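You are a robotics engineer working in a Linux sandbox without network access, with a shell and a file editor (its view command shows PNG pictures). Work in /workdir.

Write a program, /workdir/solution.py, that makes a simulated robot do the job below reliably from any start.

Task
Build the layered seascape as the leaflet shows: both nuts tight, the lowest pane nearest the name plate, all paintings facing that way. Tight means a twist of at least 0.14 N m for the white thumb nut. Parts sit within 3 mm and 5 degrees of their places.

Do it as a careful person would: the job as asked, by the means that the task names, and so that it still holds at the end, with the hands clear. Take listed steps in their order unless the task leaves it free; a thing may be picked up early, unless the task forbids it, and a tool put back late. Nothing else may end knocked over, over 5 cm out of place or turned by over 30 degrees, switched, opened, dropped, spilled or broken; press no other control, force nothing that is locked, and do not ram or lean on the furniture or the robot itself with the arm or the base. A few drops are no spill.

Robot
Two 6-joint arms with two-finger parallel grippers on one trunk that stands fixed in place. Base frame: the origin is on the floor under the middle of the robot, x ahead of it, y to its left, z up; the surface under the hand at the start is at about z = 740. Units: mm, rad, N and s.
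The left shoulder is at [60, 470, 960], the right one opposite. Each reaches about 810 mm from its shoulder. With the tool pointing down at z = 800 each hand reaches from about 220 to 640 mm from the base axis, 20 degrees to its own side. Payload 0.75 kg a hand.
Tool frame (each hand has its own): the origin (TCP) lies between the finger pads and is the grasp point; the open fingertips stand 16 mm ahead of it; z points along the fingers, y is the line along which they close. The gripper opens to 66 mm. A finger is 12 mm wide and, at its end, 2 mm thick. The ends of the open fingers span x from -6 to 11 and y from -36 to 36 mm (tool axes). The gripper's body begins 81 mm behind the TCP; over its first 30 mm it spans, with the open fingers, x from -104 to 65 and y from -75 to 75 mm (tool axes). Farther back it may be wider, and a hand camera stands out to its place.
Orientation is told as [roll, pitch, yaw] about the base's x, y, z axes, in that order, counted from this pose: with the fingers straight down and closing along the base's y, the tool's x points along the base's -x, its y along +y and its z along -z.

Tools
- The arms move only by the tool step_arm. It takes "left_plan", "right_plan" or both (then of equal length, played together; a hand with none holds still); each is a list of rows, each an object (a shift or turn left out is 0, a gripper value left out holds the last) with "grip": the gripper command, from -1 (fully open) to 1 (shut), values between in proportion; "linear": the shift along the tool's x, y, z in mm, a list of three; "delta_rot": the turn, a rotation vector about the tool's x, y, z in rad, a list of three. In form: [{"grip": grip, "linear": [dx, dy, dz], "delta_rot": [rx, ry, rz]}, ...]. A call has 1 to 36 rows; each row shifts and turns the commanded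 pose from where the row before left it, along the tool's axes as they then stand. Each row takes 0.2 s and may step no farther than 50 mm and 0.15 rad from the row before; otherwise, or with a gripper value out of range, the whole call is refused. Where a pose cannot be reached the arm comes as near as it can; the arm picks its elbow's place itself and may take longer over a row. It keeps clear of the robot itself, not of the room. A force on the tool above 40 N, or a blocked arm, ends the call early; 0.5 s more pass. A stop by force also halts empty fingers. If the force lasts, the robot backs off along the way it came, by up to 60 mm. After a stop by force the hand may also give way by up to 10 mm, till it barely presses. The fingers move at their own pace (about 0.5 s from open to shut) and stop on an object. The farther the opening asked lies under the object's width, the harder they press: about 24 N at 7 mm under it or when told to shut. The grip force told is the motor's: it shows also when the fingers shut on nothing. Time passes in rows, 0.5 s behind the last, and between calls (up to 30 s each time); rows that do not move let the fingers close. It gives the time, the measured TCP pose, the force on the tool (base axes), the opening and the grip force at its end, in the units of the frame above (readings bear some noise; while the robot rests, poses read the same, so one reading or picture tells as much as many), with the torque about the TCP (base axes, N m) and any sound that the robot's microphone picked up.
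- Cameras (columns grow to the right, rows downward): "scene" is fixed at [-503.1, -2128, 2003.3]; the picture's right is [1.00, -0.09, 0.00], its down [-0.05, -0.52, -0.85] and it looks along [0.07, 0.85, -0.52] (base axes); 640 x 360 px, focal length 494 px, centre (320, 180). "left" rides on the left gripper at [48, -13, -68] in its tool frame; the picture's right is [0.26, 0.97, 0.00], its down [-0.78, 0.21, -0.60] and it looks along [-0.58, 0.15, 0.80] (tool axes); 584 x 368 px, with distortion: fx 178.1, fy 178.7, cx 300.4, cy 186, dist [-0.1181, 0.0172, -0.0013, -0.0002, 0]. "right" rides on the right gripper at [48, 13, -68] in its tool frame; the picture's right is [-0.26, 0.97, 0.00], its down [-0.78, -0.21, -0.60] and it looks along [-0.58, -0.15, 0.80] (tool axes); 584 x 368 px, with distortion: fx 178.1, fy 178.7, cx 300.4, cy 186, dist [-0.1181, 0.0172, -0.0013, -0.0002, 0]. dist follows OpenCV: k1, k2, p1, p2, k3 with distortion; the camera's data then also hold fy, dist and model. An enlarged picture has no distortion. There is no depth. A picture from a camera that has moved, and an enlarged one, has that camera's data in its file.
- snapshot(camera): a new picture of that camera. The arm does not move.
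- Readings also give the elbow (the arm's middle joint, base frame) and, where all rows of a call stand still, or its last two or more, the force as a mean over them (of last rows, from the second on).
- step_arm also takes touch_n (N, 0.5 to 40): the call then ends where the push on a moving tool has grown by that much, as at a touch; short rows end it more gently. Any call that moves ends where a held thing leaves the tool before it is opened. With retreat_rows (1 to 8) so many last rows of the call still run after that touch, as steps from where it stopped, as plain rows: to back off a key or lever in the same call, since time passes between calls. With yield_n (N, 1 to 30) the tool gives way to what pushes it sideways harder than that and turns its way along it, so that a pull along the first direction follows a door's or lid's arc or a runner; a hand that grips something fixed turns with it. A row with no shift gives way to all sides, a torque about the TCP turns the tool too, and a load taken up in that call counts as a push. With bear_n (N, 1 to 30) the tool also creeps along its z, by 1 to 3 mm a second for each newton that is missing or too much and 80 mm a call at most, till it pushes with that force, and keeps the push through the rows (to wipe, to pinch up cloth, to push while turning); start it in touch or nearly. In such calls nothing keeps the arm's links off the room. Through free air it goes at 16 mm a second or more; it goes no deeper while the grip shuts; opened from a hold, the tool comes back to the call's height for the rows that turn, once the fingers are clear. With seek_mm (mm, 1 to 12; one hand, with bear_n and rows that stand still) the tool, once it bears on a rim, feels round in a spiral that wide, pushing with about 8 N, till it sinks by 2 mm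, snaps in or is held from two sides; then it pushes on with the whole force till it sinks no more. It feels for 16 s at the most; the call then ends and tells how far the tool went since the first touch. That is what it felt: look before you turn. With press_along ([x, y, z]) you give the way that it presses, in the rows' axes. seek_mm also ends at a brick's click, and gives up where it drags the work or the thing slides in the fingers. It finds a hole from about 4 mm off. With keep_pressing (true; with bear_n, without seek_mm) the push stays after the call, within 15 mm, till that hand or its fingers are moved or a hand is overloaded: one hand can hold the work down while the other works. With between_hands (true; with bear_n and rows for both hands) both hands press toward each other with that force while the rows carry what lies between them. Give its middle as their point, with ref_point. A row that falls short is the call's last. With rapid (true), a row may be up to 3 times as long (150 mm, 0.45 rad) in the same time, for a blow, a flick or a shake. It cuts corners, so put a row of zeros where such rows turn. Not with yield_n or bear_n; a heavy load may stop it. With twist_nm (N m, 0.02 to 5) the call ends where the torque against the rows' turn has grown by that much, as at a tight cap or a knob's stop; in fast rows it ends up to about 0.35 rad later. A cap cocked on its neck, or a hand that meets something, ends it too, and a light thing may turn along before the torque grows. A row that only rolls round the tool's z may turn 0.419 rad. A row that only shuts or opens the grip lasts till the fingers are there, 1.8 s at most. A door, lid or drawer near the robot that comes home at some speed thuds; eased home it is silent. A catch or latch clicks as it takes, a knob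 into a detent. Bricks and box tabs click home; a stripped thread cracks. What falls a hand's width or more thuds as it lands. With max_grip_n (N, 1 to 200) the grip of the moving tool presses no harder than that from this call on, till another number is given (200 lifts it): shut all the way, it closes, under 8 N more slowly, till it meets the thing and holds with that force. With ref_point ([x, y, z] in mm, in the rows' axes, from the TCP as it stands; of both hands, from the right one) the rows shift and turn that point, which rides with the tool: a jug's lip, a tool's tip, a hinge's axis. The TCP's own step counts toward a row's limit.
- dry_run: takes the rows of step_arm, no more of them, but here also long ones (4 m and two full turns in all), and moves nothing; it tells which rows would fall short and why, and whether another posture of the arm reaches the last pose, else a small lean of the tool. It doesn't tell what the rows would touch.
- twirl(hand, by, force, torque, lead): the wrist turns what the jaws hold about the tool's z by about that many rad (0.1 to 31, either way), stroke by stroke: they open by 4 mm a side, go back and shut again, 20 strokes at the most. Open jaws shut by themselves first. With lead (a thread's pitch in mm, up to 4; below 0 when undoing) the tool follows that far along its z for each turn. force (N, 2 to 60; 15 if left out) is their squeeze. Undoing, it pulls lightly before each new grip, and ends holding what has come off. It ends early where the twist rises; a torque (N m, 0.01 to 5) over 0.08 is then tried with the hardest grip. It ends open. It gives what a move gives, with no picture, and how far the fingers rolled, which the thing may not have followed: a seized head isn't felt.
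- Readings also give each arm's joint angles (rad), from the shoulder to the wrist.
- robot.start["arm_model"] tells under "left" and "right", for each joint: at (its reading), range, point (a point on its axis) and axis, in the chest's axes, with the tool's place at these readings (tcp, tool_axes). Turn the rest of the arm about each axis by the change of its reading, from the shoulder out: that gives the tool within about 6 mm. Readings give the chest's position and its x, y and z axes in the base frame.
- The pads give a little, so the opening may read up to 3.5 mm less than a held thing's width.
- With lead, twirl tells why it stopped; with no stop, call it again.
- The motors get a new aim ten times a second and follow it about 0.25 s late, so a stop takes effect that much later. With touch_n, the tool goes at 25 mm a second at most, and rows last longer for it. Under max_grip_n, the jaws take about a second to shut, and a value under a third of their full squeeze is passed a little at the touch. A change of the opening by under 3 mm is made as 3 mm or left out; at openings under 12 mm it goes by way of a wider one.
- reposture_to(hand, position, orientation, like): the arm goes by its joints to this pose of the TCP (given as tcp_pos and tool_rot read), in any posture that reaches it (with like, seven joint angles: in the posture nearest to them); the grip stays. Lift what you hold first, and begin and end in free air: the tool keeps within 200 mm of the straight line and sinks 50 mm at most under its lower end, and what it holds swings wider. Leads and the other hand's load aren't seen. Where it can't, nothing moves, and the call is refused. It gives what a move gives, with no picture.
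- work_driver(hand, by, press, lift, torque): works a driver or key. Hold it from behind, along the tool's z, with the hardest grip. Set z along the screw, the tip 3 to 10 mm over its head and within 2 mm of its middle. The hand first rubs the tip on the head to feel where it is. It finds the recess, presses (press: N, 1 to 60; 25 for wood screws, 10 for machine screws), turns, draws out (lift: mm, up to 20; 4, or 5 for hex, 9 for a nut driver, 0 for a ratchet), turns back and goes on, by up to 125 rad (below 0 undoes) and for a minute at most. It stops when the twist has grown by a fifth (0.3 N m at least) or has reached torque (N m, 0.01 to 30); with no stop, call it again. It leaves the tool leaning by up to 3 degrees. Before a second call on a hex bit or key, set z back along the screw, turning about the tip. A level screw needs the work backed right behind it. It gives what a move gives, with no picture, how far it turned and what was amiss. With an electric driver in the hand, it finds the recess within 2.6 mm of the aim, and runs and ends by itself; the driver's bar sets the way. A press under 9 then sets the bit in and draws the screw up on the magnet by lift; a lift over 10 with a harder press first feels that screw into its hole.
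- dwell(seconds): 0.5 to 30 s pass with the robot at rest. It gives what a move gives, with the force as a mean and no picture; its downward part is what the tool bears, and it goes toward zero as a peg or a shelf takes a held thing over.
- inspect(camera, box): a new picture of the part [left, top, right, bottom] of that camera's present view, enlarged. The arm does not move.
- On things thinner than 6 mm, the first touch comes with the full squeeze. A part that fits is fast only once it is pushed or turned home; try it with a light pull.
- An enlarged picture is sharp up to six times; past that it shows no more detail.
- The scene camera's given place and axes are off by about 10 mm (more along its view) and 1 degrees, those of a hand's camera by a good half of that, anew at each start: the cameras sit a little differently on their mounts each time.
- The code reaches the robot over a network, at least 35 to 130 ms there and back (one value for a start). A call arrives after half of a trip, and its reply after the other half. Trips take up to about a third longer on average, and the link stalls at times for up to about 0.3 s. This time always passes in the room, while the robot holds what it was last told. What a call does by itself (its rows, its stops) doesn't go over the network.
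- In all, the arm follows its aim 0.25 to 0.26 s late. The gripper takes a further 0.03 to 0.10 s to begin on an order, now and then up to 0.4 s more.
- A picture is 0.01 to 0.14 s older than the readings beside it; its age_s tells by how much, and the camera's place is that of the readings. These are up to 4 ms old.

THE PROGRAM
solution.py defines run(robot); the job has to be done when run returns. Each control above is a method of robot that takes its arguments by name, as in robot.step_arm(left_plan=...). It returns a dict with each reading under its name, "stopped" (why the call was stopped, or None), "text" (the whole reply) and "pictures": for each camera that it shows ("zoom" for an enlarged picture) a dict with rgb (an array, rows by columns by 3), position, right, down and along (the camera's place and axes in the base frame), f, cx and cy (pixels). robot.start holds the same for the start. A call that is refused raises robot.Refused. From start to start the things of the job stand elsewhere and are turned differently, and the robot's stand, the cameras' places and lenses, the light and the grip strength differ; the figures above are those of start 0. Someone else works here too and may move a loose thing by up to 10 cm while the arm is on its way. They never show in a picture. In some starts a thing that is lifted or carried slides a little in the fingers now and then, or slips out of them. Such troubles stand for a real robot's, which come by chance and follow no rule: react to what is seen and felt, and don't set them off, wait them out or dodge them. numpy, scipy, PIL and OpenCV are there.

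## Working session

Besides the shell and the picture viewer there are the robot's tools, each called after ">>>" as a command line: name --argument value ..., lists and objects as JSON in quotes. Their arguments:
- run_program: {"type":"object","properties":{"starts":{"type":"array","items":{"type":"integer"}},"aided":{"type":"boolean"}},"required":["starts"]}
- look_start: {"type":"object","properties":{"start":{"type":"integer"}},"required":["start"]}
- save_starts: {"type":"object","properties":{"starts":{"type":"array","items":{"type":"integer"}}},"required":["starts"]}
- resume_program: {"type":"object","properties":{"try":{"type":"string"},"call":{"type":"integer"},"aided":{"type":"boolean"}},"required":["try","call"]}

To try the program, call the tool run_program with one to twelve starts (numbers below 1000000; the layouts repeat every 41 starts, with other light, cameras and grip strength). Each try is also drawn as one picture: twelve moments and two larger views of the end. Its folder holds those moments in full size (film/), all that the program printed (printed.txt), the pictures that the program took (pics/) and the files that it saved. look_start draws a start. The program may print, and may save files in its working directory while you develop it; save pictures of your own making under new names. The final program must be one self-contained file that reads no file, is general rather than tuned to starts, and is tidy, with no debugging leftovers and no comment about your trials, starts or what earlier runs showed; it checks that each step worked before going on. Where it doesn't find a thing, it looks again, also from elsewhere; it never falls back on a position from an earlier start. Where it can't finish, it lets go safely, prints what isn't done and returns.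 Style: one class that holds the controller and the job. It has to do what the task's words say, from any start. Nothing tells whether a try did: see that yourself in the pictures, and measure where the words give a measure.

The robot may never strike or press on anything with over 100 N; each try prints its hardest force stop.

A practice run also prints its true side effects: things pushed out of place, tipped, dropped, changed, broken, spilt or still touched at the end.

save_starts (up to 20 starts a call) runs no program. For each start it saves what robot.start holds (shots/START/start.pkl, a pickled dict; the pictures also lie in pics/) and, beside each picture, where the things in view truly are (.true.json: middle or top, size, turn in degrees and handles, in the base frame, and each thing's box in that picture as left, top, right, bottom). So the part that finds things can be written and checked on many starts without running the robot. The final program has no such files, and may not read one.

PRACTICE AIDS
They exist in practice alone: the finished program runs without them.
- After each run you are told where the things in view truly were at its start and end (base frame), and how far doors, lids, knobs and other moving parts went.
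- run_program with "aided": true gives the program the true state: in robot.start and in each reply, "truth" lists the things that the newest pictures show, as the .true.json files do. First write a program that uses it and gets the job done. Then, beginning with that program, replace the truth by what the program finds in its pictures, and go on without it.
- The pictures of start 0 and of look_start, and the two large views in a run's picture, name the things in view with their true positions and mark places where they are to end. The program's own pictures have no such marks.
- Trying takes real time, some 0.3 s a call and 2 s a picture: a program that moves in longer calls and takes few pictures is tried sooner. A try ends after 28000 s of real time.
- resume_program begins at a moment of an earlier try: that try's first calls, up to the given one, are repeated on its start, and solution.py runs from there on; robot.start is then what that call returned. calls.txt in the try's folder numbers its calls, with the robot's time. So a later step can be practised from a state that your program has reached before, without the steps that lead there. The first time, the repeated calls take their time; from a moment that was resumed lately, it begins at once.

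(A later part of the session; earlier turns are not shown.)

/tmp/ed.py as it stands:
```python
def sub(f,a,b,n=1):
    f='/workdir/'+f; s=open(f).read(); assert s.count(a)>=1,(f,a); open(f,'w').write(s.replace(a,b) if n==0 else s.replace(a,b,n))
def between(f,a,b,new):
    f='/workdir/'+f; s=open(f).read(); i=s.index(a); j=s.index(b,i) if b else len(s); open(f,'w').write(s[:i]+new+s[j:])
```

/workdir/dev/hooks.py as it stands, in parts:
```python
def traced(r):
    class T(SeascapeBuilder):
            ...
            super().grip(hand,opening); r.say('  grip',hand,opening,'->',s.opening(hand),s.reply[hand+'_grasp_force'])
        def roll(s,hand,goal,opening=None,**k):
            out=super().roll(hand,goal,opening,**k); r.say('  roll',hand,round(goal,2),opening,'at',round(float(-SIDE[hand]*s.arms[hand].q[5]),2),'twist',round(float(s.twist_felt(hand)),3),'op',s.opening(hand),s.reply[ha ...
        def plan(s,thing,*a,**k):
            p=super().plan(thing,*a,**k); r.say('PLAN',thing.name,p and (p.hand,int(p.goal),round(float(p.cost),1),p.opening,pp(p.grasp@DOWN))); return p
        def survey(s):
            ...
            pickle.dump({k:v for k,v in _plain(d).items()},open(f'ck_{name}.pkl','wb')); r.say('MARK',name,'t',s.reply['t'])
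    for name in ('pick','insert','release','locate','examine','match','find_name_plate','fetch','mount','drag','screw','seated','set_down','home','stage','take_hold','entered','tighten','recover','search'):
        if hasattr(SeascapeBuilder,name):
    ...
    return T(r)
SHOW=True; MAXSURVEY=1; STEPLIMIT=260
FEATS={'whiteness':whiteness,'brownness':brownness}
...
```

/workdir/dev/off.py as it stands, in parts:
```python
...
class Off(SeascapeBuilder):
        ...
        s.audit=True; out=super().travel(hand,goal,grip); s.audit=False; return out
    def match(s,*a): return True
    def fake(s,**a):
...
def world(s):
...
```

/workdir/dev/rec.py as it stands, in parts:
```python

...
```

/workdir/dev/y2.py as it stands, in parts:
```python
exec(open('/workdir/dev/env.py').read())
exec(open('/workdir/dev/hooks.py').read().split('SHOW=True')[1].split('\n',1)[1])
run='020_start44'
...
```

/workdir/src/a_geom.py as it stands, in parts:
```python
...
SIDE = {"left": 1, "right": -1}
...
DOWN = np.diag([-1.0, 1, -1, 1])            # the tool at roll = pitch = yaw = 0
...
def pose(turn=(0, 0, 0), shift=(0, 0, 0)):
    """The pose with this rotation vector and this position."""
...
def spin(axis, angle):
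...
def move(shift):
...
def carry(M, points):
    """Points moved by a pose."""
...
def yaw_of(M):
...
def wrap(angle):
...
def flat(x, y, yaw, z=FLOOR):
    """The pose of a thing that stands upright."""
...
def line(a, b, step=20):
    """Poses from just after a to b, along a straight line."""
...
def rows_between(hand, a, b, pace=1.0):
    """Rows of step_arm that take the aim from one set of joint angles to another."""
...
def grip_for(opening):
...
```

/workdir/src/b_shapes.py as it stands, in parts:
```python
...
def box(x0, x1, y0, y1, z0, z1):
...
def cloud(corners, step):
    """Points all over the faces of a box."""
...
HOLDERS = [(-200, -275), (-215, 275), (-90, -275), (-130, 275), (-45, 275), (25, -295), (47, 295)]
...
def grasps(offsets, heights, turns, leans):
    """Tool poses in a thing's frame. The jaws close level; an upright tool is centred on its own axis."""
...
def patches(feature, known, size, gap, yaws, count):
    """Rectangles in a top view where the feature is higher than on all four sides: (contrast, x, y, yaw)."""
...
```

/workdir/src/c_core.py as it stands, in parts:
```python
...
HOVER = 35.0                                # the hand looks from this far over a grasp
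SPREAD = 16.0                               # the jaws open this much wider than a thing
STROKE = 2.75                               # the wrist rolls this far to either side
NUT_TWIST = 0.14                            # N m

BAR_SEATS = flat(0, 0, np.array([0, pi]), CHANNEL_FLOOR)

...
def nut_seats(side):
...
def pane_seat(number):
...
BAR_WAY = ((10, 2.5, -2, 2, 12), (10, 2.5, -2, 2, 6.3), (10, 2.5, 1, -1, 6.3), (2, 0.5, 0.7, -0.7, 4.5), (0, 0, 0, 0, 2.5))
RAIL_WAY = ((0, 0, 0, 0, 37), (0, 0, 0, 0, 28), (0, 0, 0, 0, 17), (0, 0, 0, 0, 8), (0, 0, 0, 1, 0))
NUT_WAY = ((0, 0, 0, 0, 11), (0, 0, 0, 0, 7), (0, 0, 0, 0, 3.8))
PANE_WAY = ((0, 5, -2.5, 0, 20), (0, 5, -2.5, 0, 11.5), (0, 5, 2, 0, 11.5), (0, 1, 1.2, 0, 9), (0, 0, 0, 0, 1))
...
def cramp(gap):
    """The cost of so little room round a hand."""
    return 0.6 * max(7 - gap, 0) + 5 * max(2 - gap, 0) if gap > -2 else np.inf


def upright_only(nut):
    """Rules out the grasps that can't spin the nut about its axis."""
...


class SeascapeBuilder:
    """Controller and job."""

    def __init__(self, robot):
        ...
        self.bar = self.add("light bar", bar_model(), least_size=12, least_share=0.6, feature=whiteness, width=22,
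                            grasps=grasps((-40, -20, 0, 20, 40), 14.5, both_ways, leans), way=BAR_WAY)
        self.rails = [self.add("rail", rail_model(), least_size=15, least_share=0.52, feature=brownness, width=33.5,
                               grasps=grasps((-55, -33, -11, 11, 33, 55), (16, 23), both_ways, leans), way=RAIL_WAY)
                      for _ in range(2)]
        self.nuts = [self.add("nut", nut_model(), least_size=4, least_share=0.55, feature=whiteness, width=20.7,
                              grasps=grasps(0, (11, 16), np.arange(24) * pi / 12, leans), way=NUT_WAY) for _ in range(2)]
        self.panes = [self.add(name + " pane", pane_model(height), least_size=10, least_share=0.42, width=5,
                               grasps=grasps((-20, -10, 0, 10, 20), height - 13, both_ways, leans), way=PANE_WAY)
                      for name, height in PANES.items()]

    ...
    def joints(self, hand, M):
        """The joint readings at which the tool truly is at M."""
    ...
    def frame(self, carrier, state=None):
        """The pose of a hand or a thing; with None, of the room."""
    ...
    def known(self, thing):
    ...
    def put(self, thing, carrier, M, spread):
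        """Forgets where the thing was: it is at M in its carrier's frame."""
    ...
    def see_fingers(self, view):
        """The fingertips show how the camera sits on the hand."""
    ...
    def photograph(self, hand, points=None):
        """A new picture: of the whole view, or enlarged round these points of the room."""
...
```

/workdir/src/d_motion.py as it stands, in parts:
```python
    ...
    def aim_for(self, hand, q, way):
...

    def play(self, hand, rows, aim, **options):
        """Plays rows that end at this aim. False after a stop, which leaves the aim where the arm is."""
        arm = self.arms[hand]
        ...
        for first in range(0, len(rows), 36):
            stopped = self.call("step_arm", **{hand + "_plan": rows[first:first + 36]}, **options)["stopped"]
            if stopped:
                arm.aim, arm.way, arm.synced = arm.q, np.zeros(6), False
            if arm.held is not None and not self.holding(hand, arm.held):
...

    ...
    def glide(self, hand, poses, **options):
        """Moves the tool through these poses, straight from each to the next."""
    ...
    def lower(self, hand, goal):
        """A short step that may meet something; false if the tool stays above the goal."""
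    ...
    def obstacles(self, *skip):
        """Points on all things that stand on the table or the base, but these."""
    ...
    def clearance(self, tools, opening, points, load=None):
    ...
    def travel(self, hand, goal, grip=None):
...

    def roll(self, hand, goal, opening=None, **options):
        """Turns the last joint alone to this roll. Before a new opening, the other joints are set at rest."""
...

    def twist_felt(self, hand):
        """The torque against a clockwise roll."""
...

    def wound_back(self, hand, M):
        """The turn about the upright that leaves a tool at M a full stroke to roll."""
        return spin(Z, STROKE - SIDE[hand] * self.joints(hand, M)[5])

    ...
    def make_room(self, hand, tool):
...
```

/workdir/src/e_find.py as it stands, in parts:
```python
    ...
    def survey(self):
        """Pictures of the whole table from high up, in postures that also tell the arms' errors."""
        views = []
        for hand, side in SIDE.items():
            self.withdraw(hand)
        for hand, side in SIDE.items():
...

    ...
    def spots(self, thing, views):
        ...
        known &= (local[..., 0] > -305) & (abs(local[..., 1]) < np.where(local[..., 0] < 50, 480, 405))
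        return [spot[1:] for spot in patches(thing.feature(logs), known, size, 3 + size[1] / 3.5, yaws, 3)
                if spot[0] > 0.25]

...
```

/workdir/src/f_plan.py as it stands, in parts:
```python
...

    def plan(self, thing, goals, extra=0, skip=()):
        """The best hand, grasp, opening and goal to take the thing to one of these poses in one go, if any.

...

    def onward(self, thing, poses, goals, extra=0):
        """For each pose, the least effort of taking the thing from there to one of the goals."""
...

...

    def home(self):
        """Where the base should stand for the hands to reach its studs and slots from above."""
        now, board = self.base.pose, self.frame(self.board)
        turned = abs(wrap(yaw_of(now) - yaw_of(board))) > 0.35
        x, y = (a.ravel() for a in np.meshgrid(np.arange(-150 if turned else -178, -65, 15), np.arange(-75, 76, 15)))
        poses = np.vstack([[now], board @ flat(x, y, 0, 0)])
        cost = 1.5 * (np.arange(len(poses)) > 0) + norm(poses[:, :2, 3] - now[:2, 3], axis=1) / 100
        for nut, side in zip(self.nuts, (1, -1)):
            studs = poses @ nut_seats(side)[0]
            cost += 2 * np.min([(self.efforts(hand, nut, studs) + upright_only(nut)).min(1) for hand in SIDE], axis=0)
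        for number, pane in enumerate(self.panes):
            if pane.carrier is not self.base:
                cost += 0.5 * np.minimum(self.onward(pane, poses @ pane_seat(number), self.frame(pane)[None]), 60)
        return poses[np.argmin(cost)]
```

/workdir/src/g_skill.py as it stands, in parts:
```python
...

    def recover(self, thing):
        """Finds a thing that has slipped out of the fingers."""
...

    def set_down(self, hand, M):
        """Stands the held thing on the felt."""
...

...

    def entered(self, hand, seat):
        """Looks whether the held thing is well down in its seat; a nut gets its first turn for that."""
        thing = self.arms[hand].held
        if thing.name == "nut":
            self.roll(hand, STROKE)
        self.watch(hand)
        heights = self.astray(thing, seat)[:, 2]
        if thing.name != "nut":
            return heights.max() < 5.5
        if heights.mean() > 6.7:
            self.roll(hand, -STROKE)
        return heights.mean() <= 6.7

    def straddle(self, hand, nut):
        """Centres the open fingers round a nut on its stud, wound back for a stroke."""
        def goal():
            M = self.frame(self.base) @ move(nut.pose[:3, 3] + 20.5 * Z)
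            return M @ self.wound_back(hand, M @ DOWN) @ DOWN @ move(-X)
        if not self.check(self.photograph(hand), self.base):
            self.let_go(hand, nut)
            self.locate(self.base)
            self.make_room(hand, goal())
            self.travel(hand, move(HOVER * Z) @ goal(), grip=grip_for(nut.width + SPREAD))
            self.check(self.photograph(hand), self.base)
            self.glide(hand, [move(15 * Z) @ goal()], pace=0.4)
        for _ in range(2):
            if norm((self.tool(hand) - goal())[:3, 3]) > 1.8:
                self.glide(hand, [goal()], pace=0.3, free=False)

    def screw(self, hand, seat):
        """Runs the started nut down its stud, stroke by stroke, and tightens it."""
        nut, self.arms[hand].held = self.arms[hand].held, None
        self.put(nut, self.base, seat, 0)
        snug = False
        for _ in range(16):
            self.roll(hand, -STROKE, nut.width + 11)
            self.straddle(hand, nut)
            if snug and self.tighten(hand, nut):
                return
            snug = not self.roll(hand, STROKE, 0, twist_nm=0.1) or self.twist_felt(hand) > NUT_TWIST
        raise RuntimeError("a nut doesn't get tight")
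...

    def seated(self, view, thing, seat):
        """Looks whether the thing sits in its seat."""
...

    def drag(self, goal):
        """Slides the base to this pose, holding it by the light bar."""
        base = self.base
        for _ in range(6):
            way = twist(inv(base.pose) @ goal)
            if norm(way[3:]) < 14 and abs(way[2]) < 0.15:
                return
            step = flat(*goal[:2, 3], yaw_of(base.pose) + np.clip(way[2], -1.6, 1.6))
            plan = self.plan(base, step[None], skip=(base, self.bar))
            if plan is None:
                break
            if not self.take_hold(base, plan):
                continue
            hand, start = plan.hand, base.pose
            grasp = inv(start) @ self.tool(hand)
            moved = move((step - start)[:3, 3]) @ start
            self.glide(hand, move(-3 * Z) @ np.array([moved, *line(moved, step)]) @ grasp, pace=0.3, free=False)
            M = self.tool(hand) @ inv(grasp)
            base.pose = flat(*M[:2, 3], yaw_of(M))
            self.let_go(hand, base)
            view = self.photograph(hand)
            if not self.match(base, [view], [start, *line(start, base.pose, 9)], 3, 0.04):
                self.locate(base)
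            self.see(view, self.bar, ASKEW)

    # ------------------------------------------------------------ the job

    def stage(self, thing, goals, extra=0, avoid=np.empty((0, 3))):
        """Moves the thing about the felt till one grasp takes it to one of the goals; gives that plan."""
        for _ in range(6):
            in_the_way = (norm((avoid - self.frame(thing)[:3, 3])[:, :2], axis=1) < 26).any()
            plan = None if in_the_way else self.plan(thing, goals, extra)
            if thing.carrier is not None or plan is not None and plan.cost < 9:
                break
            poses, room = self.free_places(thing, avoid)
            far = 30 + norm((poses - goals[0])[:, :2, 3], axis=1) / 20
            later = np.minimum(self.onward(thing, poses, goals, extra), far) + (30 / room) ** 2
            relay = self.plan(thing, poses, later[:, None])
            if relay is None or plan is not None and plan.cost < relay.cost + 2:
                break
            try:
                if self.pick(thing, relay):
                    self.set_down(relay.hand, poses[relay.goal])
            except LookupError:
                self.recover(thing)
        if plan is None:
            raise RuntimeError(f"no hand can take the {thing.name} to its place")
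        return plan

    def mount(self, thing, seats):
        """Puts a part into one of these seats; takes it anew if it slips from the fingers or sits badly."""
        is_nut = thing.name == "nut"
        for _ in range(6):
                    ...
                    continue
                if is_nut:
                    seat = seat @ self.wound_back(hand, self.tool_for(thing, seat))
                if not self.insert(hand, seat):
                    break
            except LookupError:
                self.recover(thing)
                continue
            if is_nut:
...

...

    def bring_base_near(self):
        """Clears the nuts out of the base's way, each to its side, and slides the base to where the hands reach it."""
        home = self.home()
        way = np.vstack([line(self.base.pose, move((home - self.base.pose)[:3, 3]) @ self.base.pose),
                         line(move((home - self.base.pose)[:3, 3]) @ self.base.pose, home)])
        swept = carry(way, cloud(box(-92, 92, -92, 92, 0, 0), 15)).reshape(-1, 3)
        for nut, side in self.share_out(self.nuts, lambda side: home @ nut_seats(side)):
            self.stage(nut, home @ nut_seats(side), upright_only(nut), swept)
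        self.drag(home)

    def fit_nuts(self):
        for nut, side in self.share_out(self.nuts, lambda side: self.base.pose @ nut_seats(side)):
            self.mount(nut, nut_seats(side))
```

```bash
cd /workdir && cp -r src /tmp/src_ctx4 && cat > /tmp/e1.py <<'E'
exec(open('/tmp/ed.py').read())
# stops
sub('src/d_motion.py','''False after a stop, which leaves the aim where the arm is."""''','''False after a stop, which leaves the arm at rest where it is."""''')
sub('src/d_motion.py','arm.aim, arm.way, arm.synced = arm.q, np.zeros(6), False','arm.aim, arm.way, arm.synced = self.aim_for(hand, arm.q, 0), np.zeros(6), False')
between('src/d_motion.py','    def roll(self','    def twist_felt','''    def roll(self, hand, goal, opening=None, pace=1.0):
        """Turns the last joint alone to this roll. Before a new opening, the other joints are set at rest."""
        arm = self.arms[hand]
        aim, rows = arm.aim, []
        if opening is not None:
            aim, arm.way = self.aim_for(hand, arm.q, 0), np.zeros(6)
            rows = rows_between(hand, arm.aim, aim) + [{"grip": grip_for(opening)}]
        angle = goal + SIDE[hand] * aim[5]
        count = int(abs(angle) / 0.41 / pace) + 1
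        rows += [{"delta_rot": [0, 0, angle / count]}] * count
        return self.play(hand, rows, np.r_[aim[:5], -SIDE[hand] * goal])

    def roll_at(self, hand, M):
        """How far the last joint is rolled with the tool at M."""
        return -SIDE[hand] * self.joints(hand, M)[5]

''')
sub('src/d_motion.py','STROKE - SIDE[hand] * self.joints(hand, M)[5])','STROKE + self.roll_at(hand, M))')
sub('src/d_motion.py','def play(self, hand, rows, aim, **options):','def play(self, hand, rows, aim):')
sub('src/d_motion.py','rows[first:first + 36]}, **options)','rows[first:first + 36]})')
# spots, locate
sub('src/e_find.py','''        return [spot[1:] for spot in patches(thing.feature(logs), known, size, 3 + size[1] / 3.5, yaws, 3)
                if spot[0] > 0.25]''','''        known = cv2.erode(known.astype(np.uint8), np.ones((5, 5))) > 0
        return [spot[1:] for spot in patches(thing.feature(logs), known, size, 3 + size[1] / 3.5, yaws, 4)
                if spot[0] > 0.2]''')
sub('src/e_find.py','''        views = []
        for way in (X, Y, -Y, -X):
            view = self.view_from(carry(last, thing.shape.middle), 250, way - 2.5 * Z)''','''        top = np.r_[carry(last, thing.shape.middle)[:2], carry(last, thing.shape.cloud)[:, 2].max()]
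        views = []
        for way in (X, Y, -Y, -X):
            view = self.view_from(top, 250, way - 2.5 * Z)''')
# core
between('src/c_core.py','def upright_only','class Seas','''def upright_only(thing):
    """Rules out the grasps that can't spin the thing about its axis."""
    distance = np.where(thing.grasps[:, 2, 2] < -0.999, norm(thing.grasps[:, :3, 3], axis=1), np.inf)
    return np.where(distance < distance.min() + 1, 0, np.inf)


''')
sub('src/c_core.py','''NUT_TWIST = 0.14                            # N m
''','''NUT_TWIST = 0.14                            # N m
FREE_RUN = 36.0                             # a nut surely turns this far before it meets the rail
''')
sub('src/c_core.py','way=BAR_WAY)','way=BAR_WAY, short=7.3)')
sub('src/c_core.py','way=RAIL_WAY)','way=RAIL_WAY, short=5.5)')
sub('src/c_core.py','way=NUT_WAY)','way=NUT_WAY, short=7.0)')
sub('src/c_core.py','way=PANE_WAY)','way=PANE_WAY, short=5.5)')
# plan
between('src/f_plan.py','    def plan(self','    def onward','''    def hindrance(self, thing, tool, points):
        """The cost of what stands round a grasp, and the opening for it: where room is short, the fingers open less."""
        tools = move(np.outer([0, 15, HOVER], Z)) @ tool
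        narrow = cramp(self.clearance(tools, thing.width + SPREAD / 2, points).min())
        if narrow < np.inf and cramp(self.clearance(tools, thing.width + SPREAD, points).min()) <= narrow:
            return narrow, thing.width + SPREAD
        return narrow, thing.width + SPREAD / 2

    def plan(self, thing, goals=None, extra=0, skip=()):
        """The best hand, grasp, opening and goal to take the thing, and in one go to one of these poses, if any."""
        start = self.frame(thing)
        costs = {hand: self.efforts(hand, thing, start[None]) + extra
                 + (0 if goals is None else self.efforts(hand, thing, goals)) for hand in SIDE}
        here, there = self.obstacles(*skip), self.obstacles(thing, *skip)
        best = Record(cost=np.inf)
        for least, hand, number in sorted((least, hand, number) for hand in SIDE
                                          for number, least in enumerate(costs[hand].min(0))):
            if least >= best.cost:
                break
            grasp = thing.grasps[number]
            hindrance, opening = self.hindrance(thing, start @ grasp, here)
            cost = costs[hand][:, number] + hindrance
            for goal in np.argsort(cost)[:40]:
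                if cost[goal] < best.cost and goals is not None:
                    tools = move(np.outer([10, 25, 45], Z)) @ goals[goal] @ grasp
                    cost[goal] += cramp(self.clearance(tools, thing.width + SPREAD, there).min())
                if cost[goal] < best.cost:
                    best = Record(hand=hand, grasp=grasp, opening=opening, goal=goal, cost=cost[goal])
        return best

''')
between('src/f_plan.py','    def home(self','','''    def home(self):
        """Where the base should stand for the hands to reach its studs and slots from above, or to turn it first."""
        now, board = self.base.pose, self.frame(self.board)
        turned = abs(wrap(yaw_of(now) - yaw_of(board))) > 0.35
        front, side = (-150, 60) if turned else (-178, 75)
        x, y = (a.ravel() for a in np.meshgrid(np.arange(front, -65, 15), np.arange(-side, side + 1, 15)))
        poses = np.vstack([[now], board @ flat(x, y, 0, 0)])
        cost = norm(poses[:, :2, 3] - now[:2, 3], axis=1) / 100
        cost[0] = np.inf if turned else -1.5

        def spinning(thing, at):
            return np.min([(self.efforts(hand, thing, at) + upright_only(thing)).min(1) for hand in SIDE], axis=0)
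        if turned:
            return poses[np.argmin(cost + spinning(self.base, poses))]
        for nut, side in zip(self.nuts, (1, -1)):
            cost += 2 * np.minimum(spinning(nut, poses @ nut_seats(side)[0]), 60)
        for number, pane in enumerate(self.panes):
            if pane.carrier is not self.base:
                cost += 0.5 * np.minimum(self.onward(pane, poses @ pane_seat(number), self.frame(pane)[None]), 60)
        return poses[np.argmin(cost)]
''')
# skills
between('src/g_skill.py','    def recover(self','    def set_down','''    def recover(self, hand, thing):
        """Finds a thing that has slipped out of the fingers."""
        M = self.frame(thing)
        self.release(hand, thing, None, flat(*M[:2, 3], yaw_of(M)))
        self.locate(thing)

''')
between('src/g_skill.py','    def entered(self','    def seated','''    def entered(self, hand, seat):
        """Looks whether the held thing is well down in its seat; a nut must stay there through its first turn."""
        thing = self.arms[hand].held

        def down():
            self.watch(hand)
            astray = self.astray(thing, seat)
            if thing.name != "nut":
                return astray[:, 2].max() < thing.short
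            return astray[:, 2].mean() < thing.short and norm(astray[:, :2].mean(0)) < 3
        if not down():
            return False
        if thing.name == "nut":
            self.roll(hand, STROKE)
            turned, seat = seat, seat @ spin(Z, -2 * STROKE)
            if not down():
                self.roll(hand, -STROKE)
                return False
        return True

    def straddle(self, hand, nut):
        """Centres the open fingers round a nut on its stud, wound back for a stroke."""
        def goal(height=0):
            M = self.frame(self.base) @ move(nut.pose[:3, 3] + (20 + height) * Z)
            return M @ self.wound_back(hand, M @ DOWN) @ DOWN @ move(-2.5 * X)
        for _ in range(4):
            view = self.photograph(hand)
            self.see_fingers(view)
            if not self.check(view, self.base):
                self.let_go(hand, nut)
                self.locate(self.base)
                self.make_room(hand, goal())
                self.travel(hand, goal(HOVER), grip=grip_for(nut.width + SPREAD))
                continue
            if norm((self.tool(hand) - goal())[:3, 3]) < 2.4:
                return
            self.glide(hand, [move((goal(14) - self.tool(hand))[2, 3] * Z) @ self.tool(hand), goal(14)], pace=0.5)
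            self.glide(hand, [goal(6)], pace=0.4)
            self.lower(hand, goal())

    def screw(self, hand, seat):
        """Runs the started nut down its stud, stroke by stroke, and tightens it."""
        nut, self.arms[hand].held = self.arms[hand].held, None
        self.put(nut, self.base, seat, 0)
        free, misses = FREE_RUN - 2 * STROKE, 0
        for _ in range(12):
            self.roll(hand, -STROKE, nut.width + 11)
            self.straddle(hand, nut)
            quick = min(free, 2 * STROKE)
            self.roll(hand, quick - STROKE, 0)
            free -= quick
            misses = 0 if self.holding(hand, nut) else misses + 1
            if misses == 2:
                raise LookupError("the nut has left its stud")
            if self.tighten(hand, nut, quick - STROKE):
                return
        raise RuntimeError("a nut doesn't get tight")

    def tighten(self, hand, nut, roll):
        """Turns the nut on by small steps; true once it resists with well over the twist asked or the pads slip."""
        twists = [0] * 5
        while roll < STROKE - 0.01 and self.holding(hand, nut):
            roll += 0.08 if twists[-1] > 0.8 * NUT_TWIST else 0.2
            self.roll(hand, roll)
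            twists.append(self.twist_felt(hand))
            if min(twists[-2:]) > 1.7 * NUT_TWIST or min(twists[-5:]) > 0.8 * NUT_TWIST < max(twists[-5:]) - 0.08:
                return True
        return False

''')
sub('src/g_skill.py','turned, seat = seat, seat @ spin(Z, -2 * STROKE)\n            ','')
between('src/g_skill.py','    def drag(self','    # ------------------------------------------------------------ the job','''    def drag(self, goal):
        """Slides the base to this place and then turns it there, holding it by the light bar."""
        base = self.base
        for _ in range(8):
            shift = (goal - base.pose)[:3, 3] * [1, 1, 0]
            turn = np.clip(wrap(yaw_of(goal) - yaw_of(base.pose)), -2.4, 2.4)
            plan = self.plan(base, None, upright_only(base), (base, self.bar))
            sliding = norm(shift) > 14 or abs(turn) > 0.25 and plan.cost == np.inf
            if sliding:
                plan = self.plan(base, move([shift]) @ base.pose, 0, (base, self.bar))
            if plan.cost == np.inf or not sliding and abs(turn) <= 0.25:
                return
            hand = plan.hand
            if not sliding and abs(self.roll_at(hand, base.pose @ plan.grasp) - turn / 2) > pi / 2:
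                plan.grasp = spin(Z, pi) @ plan.grasp
            if not self.take_hold(base, plan):
                continue
            start, tool = base.pose, self.tool(hand)
            if sliding:
                self.glide(hand, [move(shift * share - 3 * Z) @ tool for share in (0.1, 1)], pace=0.3, free=False)
            else:
                self.roll(hand, self.roll_at(hand, tool) - turn, pace=0.25)
            M = self.tool(hand) @ inv(tool) @ start
            base.pose = flat(*M[:2, 3], yaw_of(M))
            self.let_go(hand, base)
            view = self.photograph(hand)
            if not self.match(base, [view], [start, *line(start, base.pose, 9)], 3, 0.04):
                self.locate(base)
                view = self.photograph(hand)
            if not self.seated(view, self.bar, BAR_SEATS[int(self.bar.pose[0, 0] < 0)]):
                self.mount(self.bar, BAR_SEATS)

    def make_way(self, thing):
        """Slides a pane outward in its holder, if that lets a hand get at the thing much better."""
        best = Record(cost=min(self.plan(thing).cost, 60) - 5, pane=None)
        for pane, (x, y) in zip(self.panes, HOLDERS):
            rest = pane.pose
            if pane.carrier is self.board and norm((self.frame(pane) - self.frame(thing))[:2, 3]) < 130:
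                others = KDTree(self.obstacles(pane, self.board))
                for shift in (30, 45, 60) if best.cost > 2 else ():
                    goal = pane.pose = flat(x, y + shift * np.sign(y), -pi / 2, 0)
                    cost = self.plan(thing).cost + shift / 15
                    if cost < best.cost and others.query(carry(self.frame(pane), pane.shape.cloud))[0].min() > 2:
                        best = Record(cost=cost, pane=pane, goal=goal)
                    pane.pose = rest
        if best.pane is None:
            return False
        pane, goal = best.pane, best.goal
        plan = self.plan(pane, self.frame(self.board) @ goal[None])
        if plan.cost < np.inf and self.take_hold(pane, plan):
            shift = (self.frame(self.board) @ goal - self.frame(pane))[:3, 3]
            self.glide(plan.hand, [move(shift + Z) @ self.tool(plan.hand)], pace=0.2, free=False)
            self.release(plan.hand, pane, self.board, goal)
            if not self.check(self.photograph(plan.hand), pane):
                self.locate(pane)
        return plan.cost < np.inf

''')
between('src/g_skill.py','    def stage(self','    def mount','''    def stage(self, thing, goals, extra=0, avoid=np.empty((0, 3))):
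        """Moves the thing about the felt till one grasp takes it to one of the goals; gives that plan."""
        for _ in range(8):
            in_the_way = (norm((avoid - self.frame(thing)[:3, 3])[:, :2], axis=1) < 26).any()
            plan = Record(cost=np.inf) if in_the_way else self.plan(thing, goals, extra)
            if thing.carrier is not None or plan.cost < 7:
                break
            if self.make_way(thing):
                continue
            poses, room = self.free_places(thing, avoid)
            far = 30 + norm((poses - goals[0])[:, :2, 3], axis=1) / 20
            later = np.minimum(self.onward(thing, poses, goals, extra), far) + (30 / room) ** 2
            relay = self.plan(thing, poses, later[:, None])
            if plan.cost <= relay.cost + 3:
                break
            try:
                if self.pick(thing, relay):
                    self.set_down(relay.hand, poses[relay.goal])
            except LookupError:
                self.recover(relay.hand, thing)
        if plan.cost == np.inf:
            raise RuntimeError(f"no hand can take the {thing.name} to its place")
        return plan

''')
sub('src/g_skill.py','''                    break
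            except LookupError:
                self.recover(thing)
                continue
            if is_nut:
                self.screw(hand, seat)
''','''                    break
                if is_nut:
                    self.screw(hand, seat)
            except LookupError:
                self.recover(hand, thing)
                continue
''')
between('src/g_skill.py','    def bring_base_near','    def fit_nuts','''    def bring_base_near(self):
        """Clears the nuts out of the base's way, each to its side, and slides the base to where the hands reach it."""
        for _ in range(3):
            now, home = self.base.pose, self.home()
            if np.allclose(now, home):
                return
            moved = move((home - now)[:3, 3]) @ now
            way = np.vstack([[now], line(now, moved), line(moved, home)])
            swept = carry(way, cloud(box(-92, 92, -92, 92, 0, 0), 15)).reshape(-1, 3)
            for nut, side in self.share_out(self.nuts, lambda side: home @ nut_seats(side)):
                self.stage(nut, home @ nut_seats(side), upright_only(nut), swept)
            self.drag(home)

''')
sub('dev/hooks.py',"p and (p.hand","p.cost<1e9 and (p.hand")
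sub('dev/hooks.py',"STEPLIMIT=260","STEPLIMIT=420")
sub('dev/hooks.py',"'recover','search'","'recover','search','make_way'")
sub('dev/hooks.py',"def roll(s,hand,goal,opening=None,**k)","def roll(s,hand,goal,opening=None,**k)")
sub('dev/off.py',"    def match(s,*a)","    def make_way(s,t):\n        o=super().make_way(t); s.out+=' WAY'*o; return o\n    def match(s,*a)")
E
python3 /tmp/e1.py; export OMP_NUM_THREADS=1; (python3 dev/off.py 0 2 39 10 18 38 & python3 dev/off.py 19 27 5 24 37 14; wait)
```

```text
0  ligh:l4/24 rail:l2/16 rail:r5/8>(355,-30) rail:r4/32 nut:r2/8>(355,-150) nut:l2/8>(355,170) home(427,15) base:l1/40 nut:r2/0 nut:l2/0 sand:r2/8 surf:l2/8 wave:r2/16 boat:l2/16 ligh:l2/16 hill:r5/40 suns:l9/48 sim 665 cpu 16
2  ligh:l2/16 rail:l2/8 rail:r3/24 nut:l3/32>(298,-138) nut:l9/0>(298,182) home(400,27) base:l0/16 nut:r2/0 nut:l2/0 sand:r2/8 surf:l2/0 wave:r2/16 boat:l2/8 ligh:l2/16 hill:r3/32 suns:l2/24 sim 637 cpu 17
39  ligh:l4/32 rail:l3/8>(356,84) rail:l2/16 rail:r7/16>(396,-76) rail:r3/32 nut:r4/8>(356,-156) nut:l17/0>(356,164) home(428,9) base:l1/40 nut:r2/0 nut:l2/0 sand:r2/8 surf:l2/8 wave:r2/16 boat:l2/16 ligh:l2/24 hill:r5/40 suns:l9/48 sim 698 cpu 40Traceback (most recent call last):
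  File "/workdir/dev/off.py", line 58, in <module>
    try: job(B)
         ~~~^^^
  File "/workdir/dev/off.py", line 52, in job
    B.mount(B.bar,BAR_SEATS); B.fit_rails(); B.bring_base_near(); B.fit_nuts()
                                             ~~~~~~~~~~~~~~~~~^^
  File "<string>", line 1629, in bring_base_near
  File "<string>", line 1552, in stage
  File "/workdir/dev/off.py", line 18, in make_way
    o=super().make_way(t); s.out+=' WAY'*o; return o
                                  ~~~~~~^~
TypeError: can't multiply sequence by non-int of type 'numpy.bool'
Traceback (most recent call last):
  File "/workdir/dev/off.py", line 58, in <module>
    try: job(B)
         ~~~^^^
  File "/workdir/dev/off.py", line 52, in job
    B.mount(B.bar,BAR_SEATS); B.fit_rails(); B.bring_base_near(); B.fit_nuts()
                                             ~~~~~~~~~~~~~~~~~^^
  File "<string>", line 1629, in bring_base_near
  File "<string>", line 1552, in stage
  File "/workdir/dev/off.py", line 18, in make_way
    o=super().make_way(t); s.out+=' WAY'*o; return o
                                  ~~~~~~^~
TypeError: can't multiply sequence by non-int of type 'numpy.bool'
```

```bash
cd /workdir && python3 - <<'E'
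exec(open('/tmp/ed.py').read())
sub('dev/off.py',"' WAY'*o","' WAY'*bool(o)")
sub('src/c_core.py',"0.6 * max(7 - gap, 0) + 5 * max(2 - gap, 0)","0.6 * max(7 - gap, 0) + 3 * max(4 - gap, 0)")
E
export OMP_NUM_THREADS=1; (python3 dev/off.py 2 39 10 18 38 & python3 dev/off.py 19 27 5 24 37 14; wait)
```

```text
19  ligh:r4/24 rail:l4/24 rail:r4/24 hill:r3/24 WAY nut:r22/8>(305,-160) home(392,10) base:r0/24 nut:l3/0 nut:r3/0 sand:r3/0 surf:l3/0 wave:r3/16 boat:l3/8 ligh:l3/16 hill:r3/24 suns:l4/24 sim 637 cpu 23
2  ligh:l3/16 rail:l4/24 rail:r4/24 nut:l4/32>(298,-138) nut:l14/0>(298,182) home(400,27) base:l0/16 nut:r3/0 nut:l3/0 sand:r3/16 surf:l3/0 wave:r3/16 boat:l3/8 ligh:l3/8 hill:r4/32 suns:l3/24 sim 638 cpu 38
27  ligh:r4/24 rail:l4/24 rail:r4/24 nut:l4/8>(375,161) hill:r3/24 WAY nut:r21/8>(301,-160) home(385,12) base:r0/24 nut:l3/0 nut:r3/0 sand:r3/0 surf:l3/0 wave:r3/16 boat:l3/8 ligh:l3/8 hill:r3/24 suns:l3/24 sim 662 cpu 27
5  ligh:l6/32 rail:l6/16 rail:r4/24 hill:r7/40 WAY nut:r31/32>(358,-170) home(427,11) base:l2/40 nut:r3/0 nut:l3/0 sand:r3/16 surf:l3/0 wave:r3/16 boat:l3/16 ligh:l3/16 hill:r6/32 suns:l7/40 sim 632 cpu 12
39  ligh:l5/32 rail:l4/8>(356,84) rail:l4/24 rail:r8/16>(396,-76) rail:r5/24 nut:r6/0>(356,-156) nut:l19/0>(356,164) home(428,9) base:l1/40 nut:r3/0 nut:l3/0 sand:r3/16 surf:l3/0 wave:r3/16 boat:l3/16 ligh:l3/24 hill:r5/40 suns:l10/48 sim 696 cpu 44
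10  ligh:l6/24 rail:l4/24 rail:r4/24 hill:r4/40 WAY nut:r24/48>(468,-160) home(423,6) base:l1/40 nut:l3/0 nut:r3/0 sand:r3/16 surf:l3/0 wave:r3/16 boat:l3/16 ligh:l3/16 hill:r4/32 suns:l13/56 sim 637 cpu 19
24  ligh:l9/40 rail:l4/24 rail:r5/24>(435,-110) rail:r4/16 nut:r50/0>(435,-110) nut:r39/0>(435,-110) nut:r39/0>(435,-110) nut:r39/0>(435,-110) nut:r39/0>(435,-110) nut:r39/0>(435,-110) nut:r39/0>(435,-110) nut:r39/0>(435,-110) FAIL no hand can take the nut to its place sim 318 cpu 60
18  ligh:r4/24 rail:l10/24>(298,-38) rail:r11/48 rail:r4/16 nut:l41/16>(421,80) nut:l39/0>(421,80) nut:l39/0>(421,80) nut:l39/0>(421,80) nut:l39/0>(421,80) nut:l39/0>(421,80) nut:l39/0>(421,80) nut:l39/0>(421,80) FAIL no hand can take the nut to its place sim 339 cpu 45
38  ligh:r4/16 rail:l4/24 rail:r4/24 FAIL no hand can take the nut to its place sim 179 cpu 4
37  ligh:r4/32 rail:l4/8 rail:r6/40 nut:r39/0>(432,-108) nut:r39/0>(432,-108) nut:r39/0>(432,-108) nut:r39/0>(432,-108) nut:r39/0>(432,-108) nut:r39/0>(432,-108) nut:r39/0>(432,-108) nut:r39/0>(432,-108) FAIL no hand can take the nut to its place sim 320 cpu 38
14  ligh:l4/32 rail:l4/24 rail:r13/0>(343,-35) rail:r5/24 nut:l6/32>(343,-115) home(430,10) base:l1/32 nut:r3/0 nut:l3/0 sand:r3/16 surf:l3/0 wave:r3/16 boat:l3/16 ligh:l3/24 hill:r4/32 suns:l6/40 sim 650 cpu 20
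```

```bash
cd /workdir && python3 - <<'E'
exec(open('/tmp/ed.py').read())
between('src/f_plan.py','        narrow = cramp(','    def plan(self','''        narrow, wide = cramp(self.clearance(tools, thing.width + SPREAD / 2, points).min()), np.inf
        if narrow < np.inf:
            wide = cramp(self.clearance(tools, thing.width + SPREAD, points).min())
        return (wide, thing.width + SPREAD) if wide <= narrow else (narrow, thing.width + SPREAD / 2)

''')
between('src/f_plan.py','    def home(self','','''    def way_home(self):
        """The base's poses from now till the hands reach its studs and slots from above."""
        def places(front, side):
            x, y = (a.ravel() for a in np.meshgrid(np.arange(front, -65, 15), np.arange(-side, side + 1, 15)))
            poses = np.vstack([way[-1:], self.frame(self.board) @ flat(x, y, 0, 0)])
            return poses, norm((poses - way[-1])[:, :2, 3], axis=1) / 100 + 1.5 * (np.arange(len(poses)) > 0)

        def spinning(thing, at):
            return np.min([(self.efforts(hand, thing, at) + upright_only(thing)).min(1) for hand in SIDE], axis=0)

        way = [self.base.pose]
        if abs(wrap(yaw_of(way[0]) - yaw_of(self.frame(self.board)))) > 0.35:
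            poses, cost = places(-150, 60)
            way.append(poses[1 + np.argmin((cost + spinning(self.base, poses))[1:])])
        poses, cost = places(-178, 75)
        for nut, side in zip(self.nuts, (1, -1)):
            cost += 2 * np.minimum(spinning(nut, poses @ nut_seats(side)[0]), 60)
        for number, pane in enumerate(self.panes):
            if pane.carrier is not self.base:
                cost += 0.5 * np.minimum(self.onward(pane, poses @ pane_seat(number), self.frame(pane)[None]), 60)
        return way + [poses[np.argmin(cost)]]
''')
between('src/g_skill.py','    def bring_base_near','    def fit_nuts','''    def bring_base_near(self):
        """Clears the nuts out of the base's way, each to its side, and slides the base to where the hands reach it."""
        way, poses = self.way_home(), []
        for start, goal in itertools.pairwise(way):
            moved = move((goal - start)[:3, 3]) @ start
            poses += [start, *line(start, moved), *line(moved, goal)]
        swept = carry(np.array(poses), cloud(box(-92, 92, -92, 92, 0, 0), 15)).reshape(-1, 3)
        for nut, side in self.share_out(self.nuts, lambda side: way[-1] @ nut_seats(side)):
            self.stage(nut, way[-1] @ nut_seats(side), upright_only(nut), swept)
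        for goal in way[1:]:
            self.drag(goal)

''')
E
cat > /tmp/t5.py <<'E'
import sys; A=sys.argv[1:]; sys.argv=sys.argv[:1]; __name__='x'
exec(open('/workdir/dev/off.py').read())
for s in (2,39,19,10,5,38):
    B=world(s); B.bar.pose=None
    for r in B.rails: r.pose=None
    for nut in B.nuts:
        p=B.plan(nut)
        if p.cost<5: continue
        print(s,nut.pose[:3,3],p.cost)
        for pane,(x,y) in zip(B.panes,HOLDERS):
            rest=pane.pose
            if norm((B.frame(pane)-nut.pose)[:2,3])<130:
                o=''
                for sh in (-45,30,45,60,75):
                    pane.pose=flat(x,y+sh*np.sign(y),-pi/2,0); p=B.plan(nut); o+=f' {sh}:{p.cost:.1f}'
                    if p.cost<99: o+=f"/gap{B.clearance(nut.pose@p.grasp[None],p.opening,B.obstacles(nut))[0]:.1f}"
                pane.pose=rest; print('   ',pane.name,o)
        if s==38:
            e=B.efforts('left',nut,nut.pose[None])[0]; k=np.argsort(e)[:8]; print(e[k],B.clearance(nut.pose@nut.grasps[k],28,B.obstacles()),B.clearance(nut.pose@nut.grasps[k],28,B.obstacles(nut)), inv(B.board.pose)@nut.pose)
E
python3 /tmp/t5.py
```

```text
2 [469. 320. 750.] 12.033711649576825
    boat pane  -45:12.0/gap1.6 30:12.0/gap1.6 45:12.0/gap1.6 60:12.0/gap1.6 75:12.0/gap1.6
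    lighthouse pane  -45:7.1/gap3.0 30:10.2/gap2.1 45:7.1/gap3.0 60:7.1/gap3.0 75:7.1/gap3.0
    sunset pane  -45:12.0/gap1.6 30:12.0/gap1.6 45:12.0/gap1.6 60:12.0/gap1.6 75:12.0/gap1.6
39 [525. 308. 750.] 15.619841410319012
    boat pane  -45:15.6/gap0.6 30:15.6/gap0.6 45:15.6/gap0.6 60:15.6/gap0.6 75:15.6/gap0.6
    lighthouse pane  -45:7.1/gap3.0 30:12.5/gap1.5 45:7.1/gap3.0 60:7.1/gap3.0 75:7.1/gap3.0
    sunset pane  -45:15.6/gap0.6 30:15.6/gap0.6 45:15.6/gap0.6 60:15.6/gap0.6 75:15.6/gap0.6
19 [ 598. -303.  750.] inf
    hill pane  -45:inf 30:inf 45:22.8/gap-0.6 60:18.5/gap0.3 75:13.0/gap1.8
10 [ 648. -262.  750.] inf
    hill pane  -45:inf 30:inf 45:inf 60:21.0/gap0.3 75:17.4/gap0.2
5 [ 706. -221.  750.] inf
    hill pane  -45:inf 30:inf 45:inf 60:28.3/gap-1.4 75:20.6/gap-0.6
38 [386.  370.  750.3] inf
[0.27 0.51 0.81 0.83 1.17 1.18 1.58 1.94] [-28.05 -49.42 -70.69 -19.41 -32.61 -91.46 -46.04 -28.05] [-28.05 -49.42 -70.69 -19.41 -32.61 -91.46 -46.04 -28.05] [[  -1.    -0.     0.  -163. ]
 [   0.    -0.     1.   401. ]
 [   0.     1.     0.     0.3]
 [   0.     0.     0.     1. ]]
```

```bash
cd /workdir; wc -l src/*.py dev/*.py; cat mk.sh; cat /tmp/ed.py
```

```text
   175 src/a_geom.py
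   361 src/b_shapes.py
   298 src/c_core.py
   197 src/d_motion.py
   160 src/e_find.py
    87 src/f_plan.py
   356 src/g_skill.py
    15 dev/aims.py
    16 dev/e1.py
    31 dev/e2.py
    26 dev/e3.py
    34 dev/e4.py
    17 dev/e5.py
     9 dev/e6.py
    38 dev/env.py
    67 dev/hooks.py
    16 dev/j1.py
    39 dev/j2.py
    14 dev/kin0.py
     8 dev/l1.py
    16 dev/l2.py
    58 dev/lib0.py
    60 dev/off.py
    41 dev/p1.py
    22 dev/p2.py
    13 dev/raw.py
    21 dev/rec.py
    34 dev/rp.py
    10 dev/t1.py
    24 dev/t2.py
    18 dev/t3.py
    40 dev/t4.py
    25 dev/t5.py
     9 dev/t6.py
    49 dev/t7.py
    19 dev/t8.py
    46 dev/tune.py
    18 dev/u1.py
    12 dev/u2.py
    17 dev/u3.py
    19 dev/u4.py
    13 dev/u5.py
   125 dev/v0.py
     8 dev/w1.py
    16 dev/w10.py
    10 dev/w11.py
     9 dev/w12.py
    25 dev/w2.py
    19 dev/w3.py
     5 dev/w4.py
    18 dev/w5.py
    19 dev/w6.py
    10 dev/w7.py
    21 dev/w8.py
    17 dev/w9.py
    11 dev/x1.py
    27 dev/x2.py
    15 dev/x3.py
    28 dev/x4.py
    14 dev/y1.py
     8 dev/y2.py
  2953 total
#!/bin/sh
cd /workdir; cat src/[a-y]_*.py dev/rec.py dev/hooks.py dev/$1.py > solution.py; python3 -c "import solution" && wc -l solution.py
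def sub(f,a,b,n=1):
    f='/workdir/'+f; s=open(f).read(); assert s.count(a)>=1,(f,a); open(f,'w').write(s.replace(a,b) if n==0 else s.replace(a,b,n))
def between(f,a,b,new):
    f='/workdir/'+f; s=open(f).read(); i=s.index(a); j=s.index(b,i) if b else len(s); open(f,'w').write(s[:i]+new+s[j:])
```

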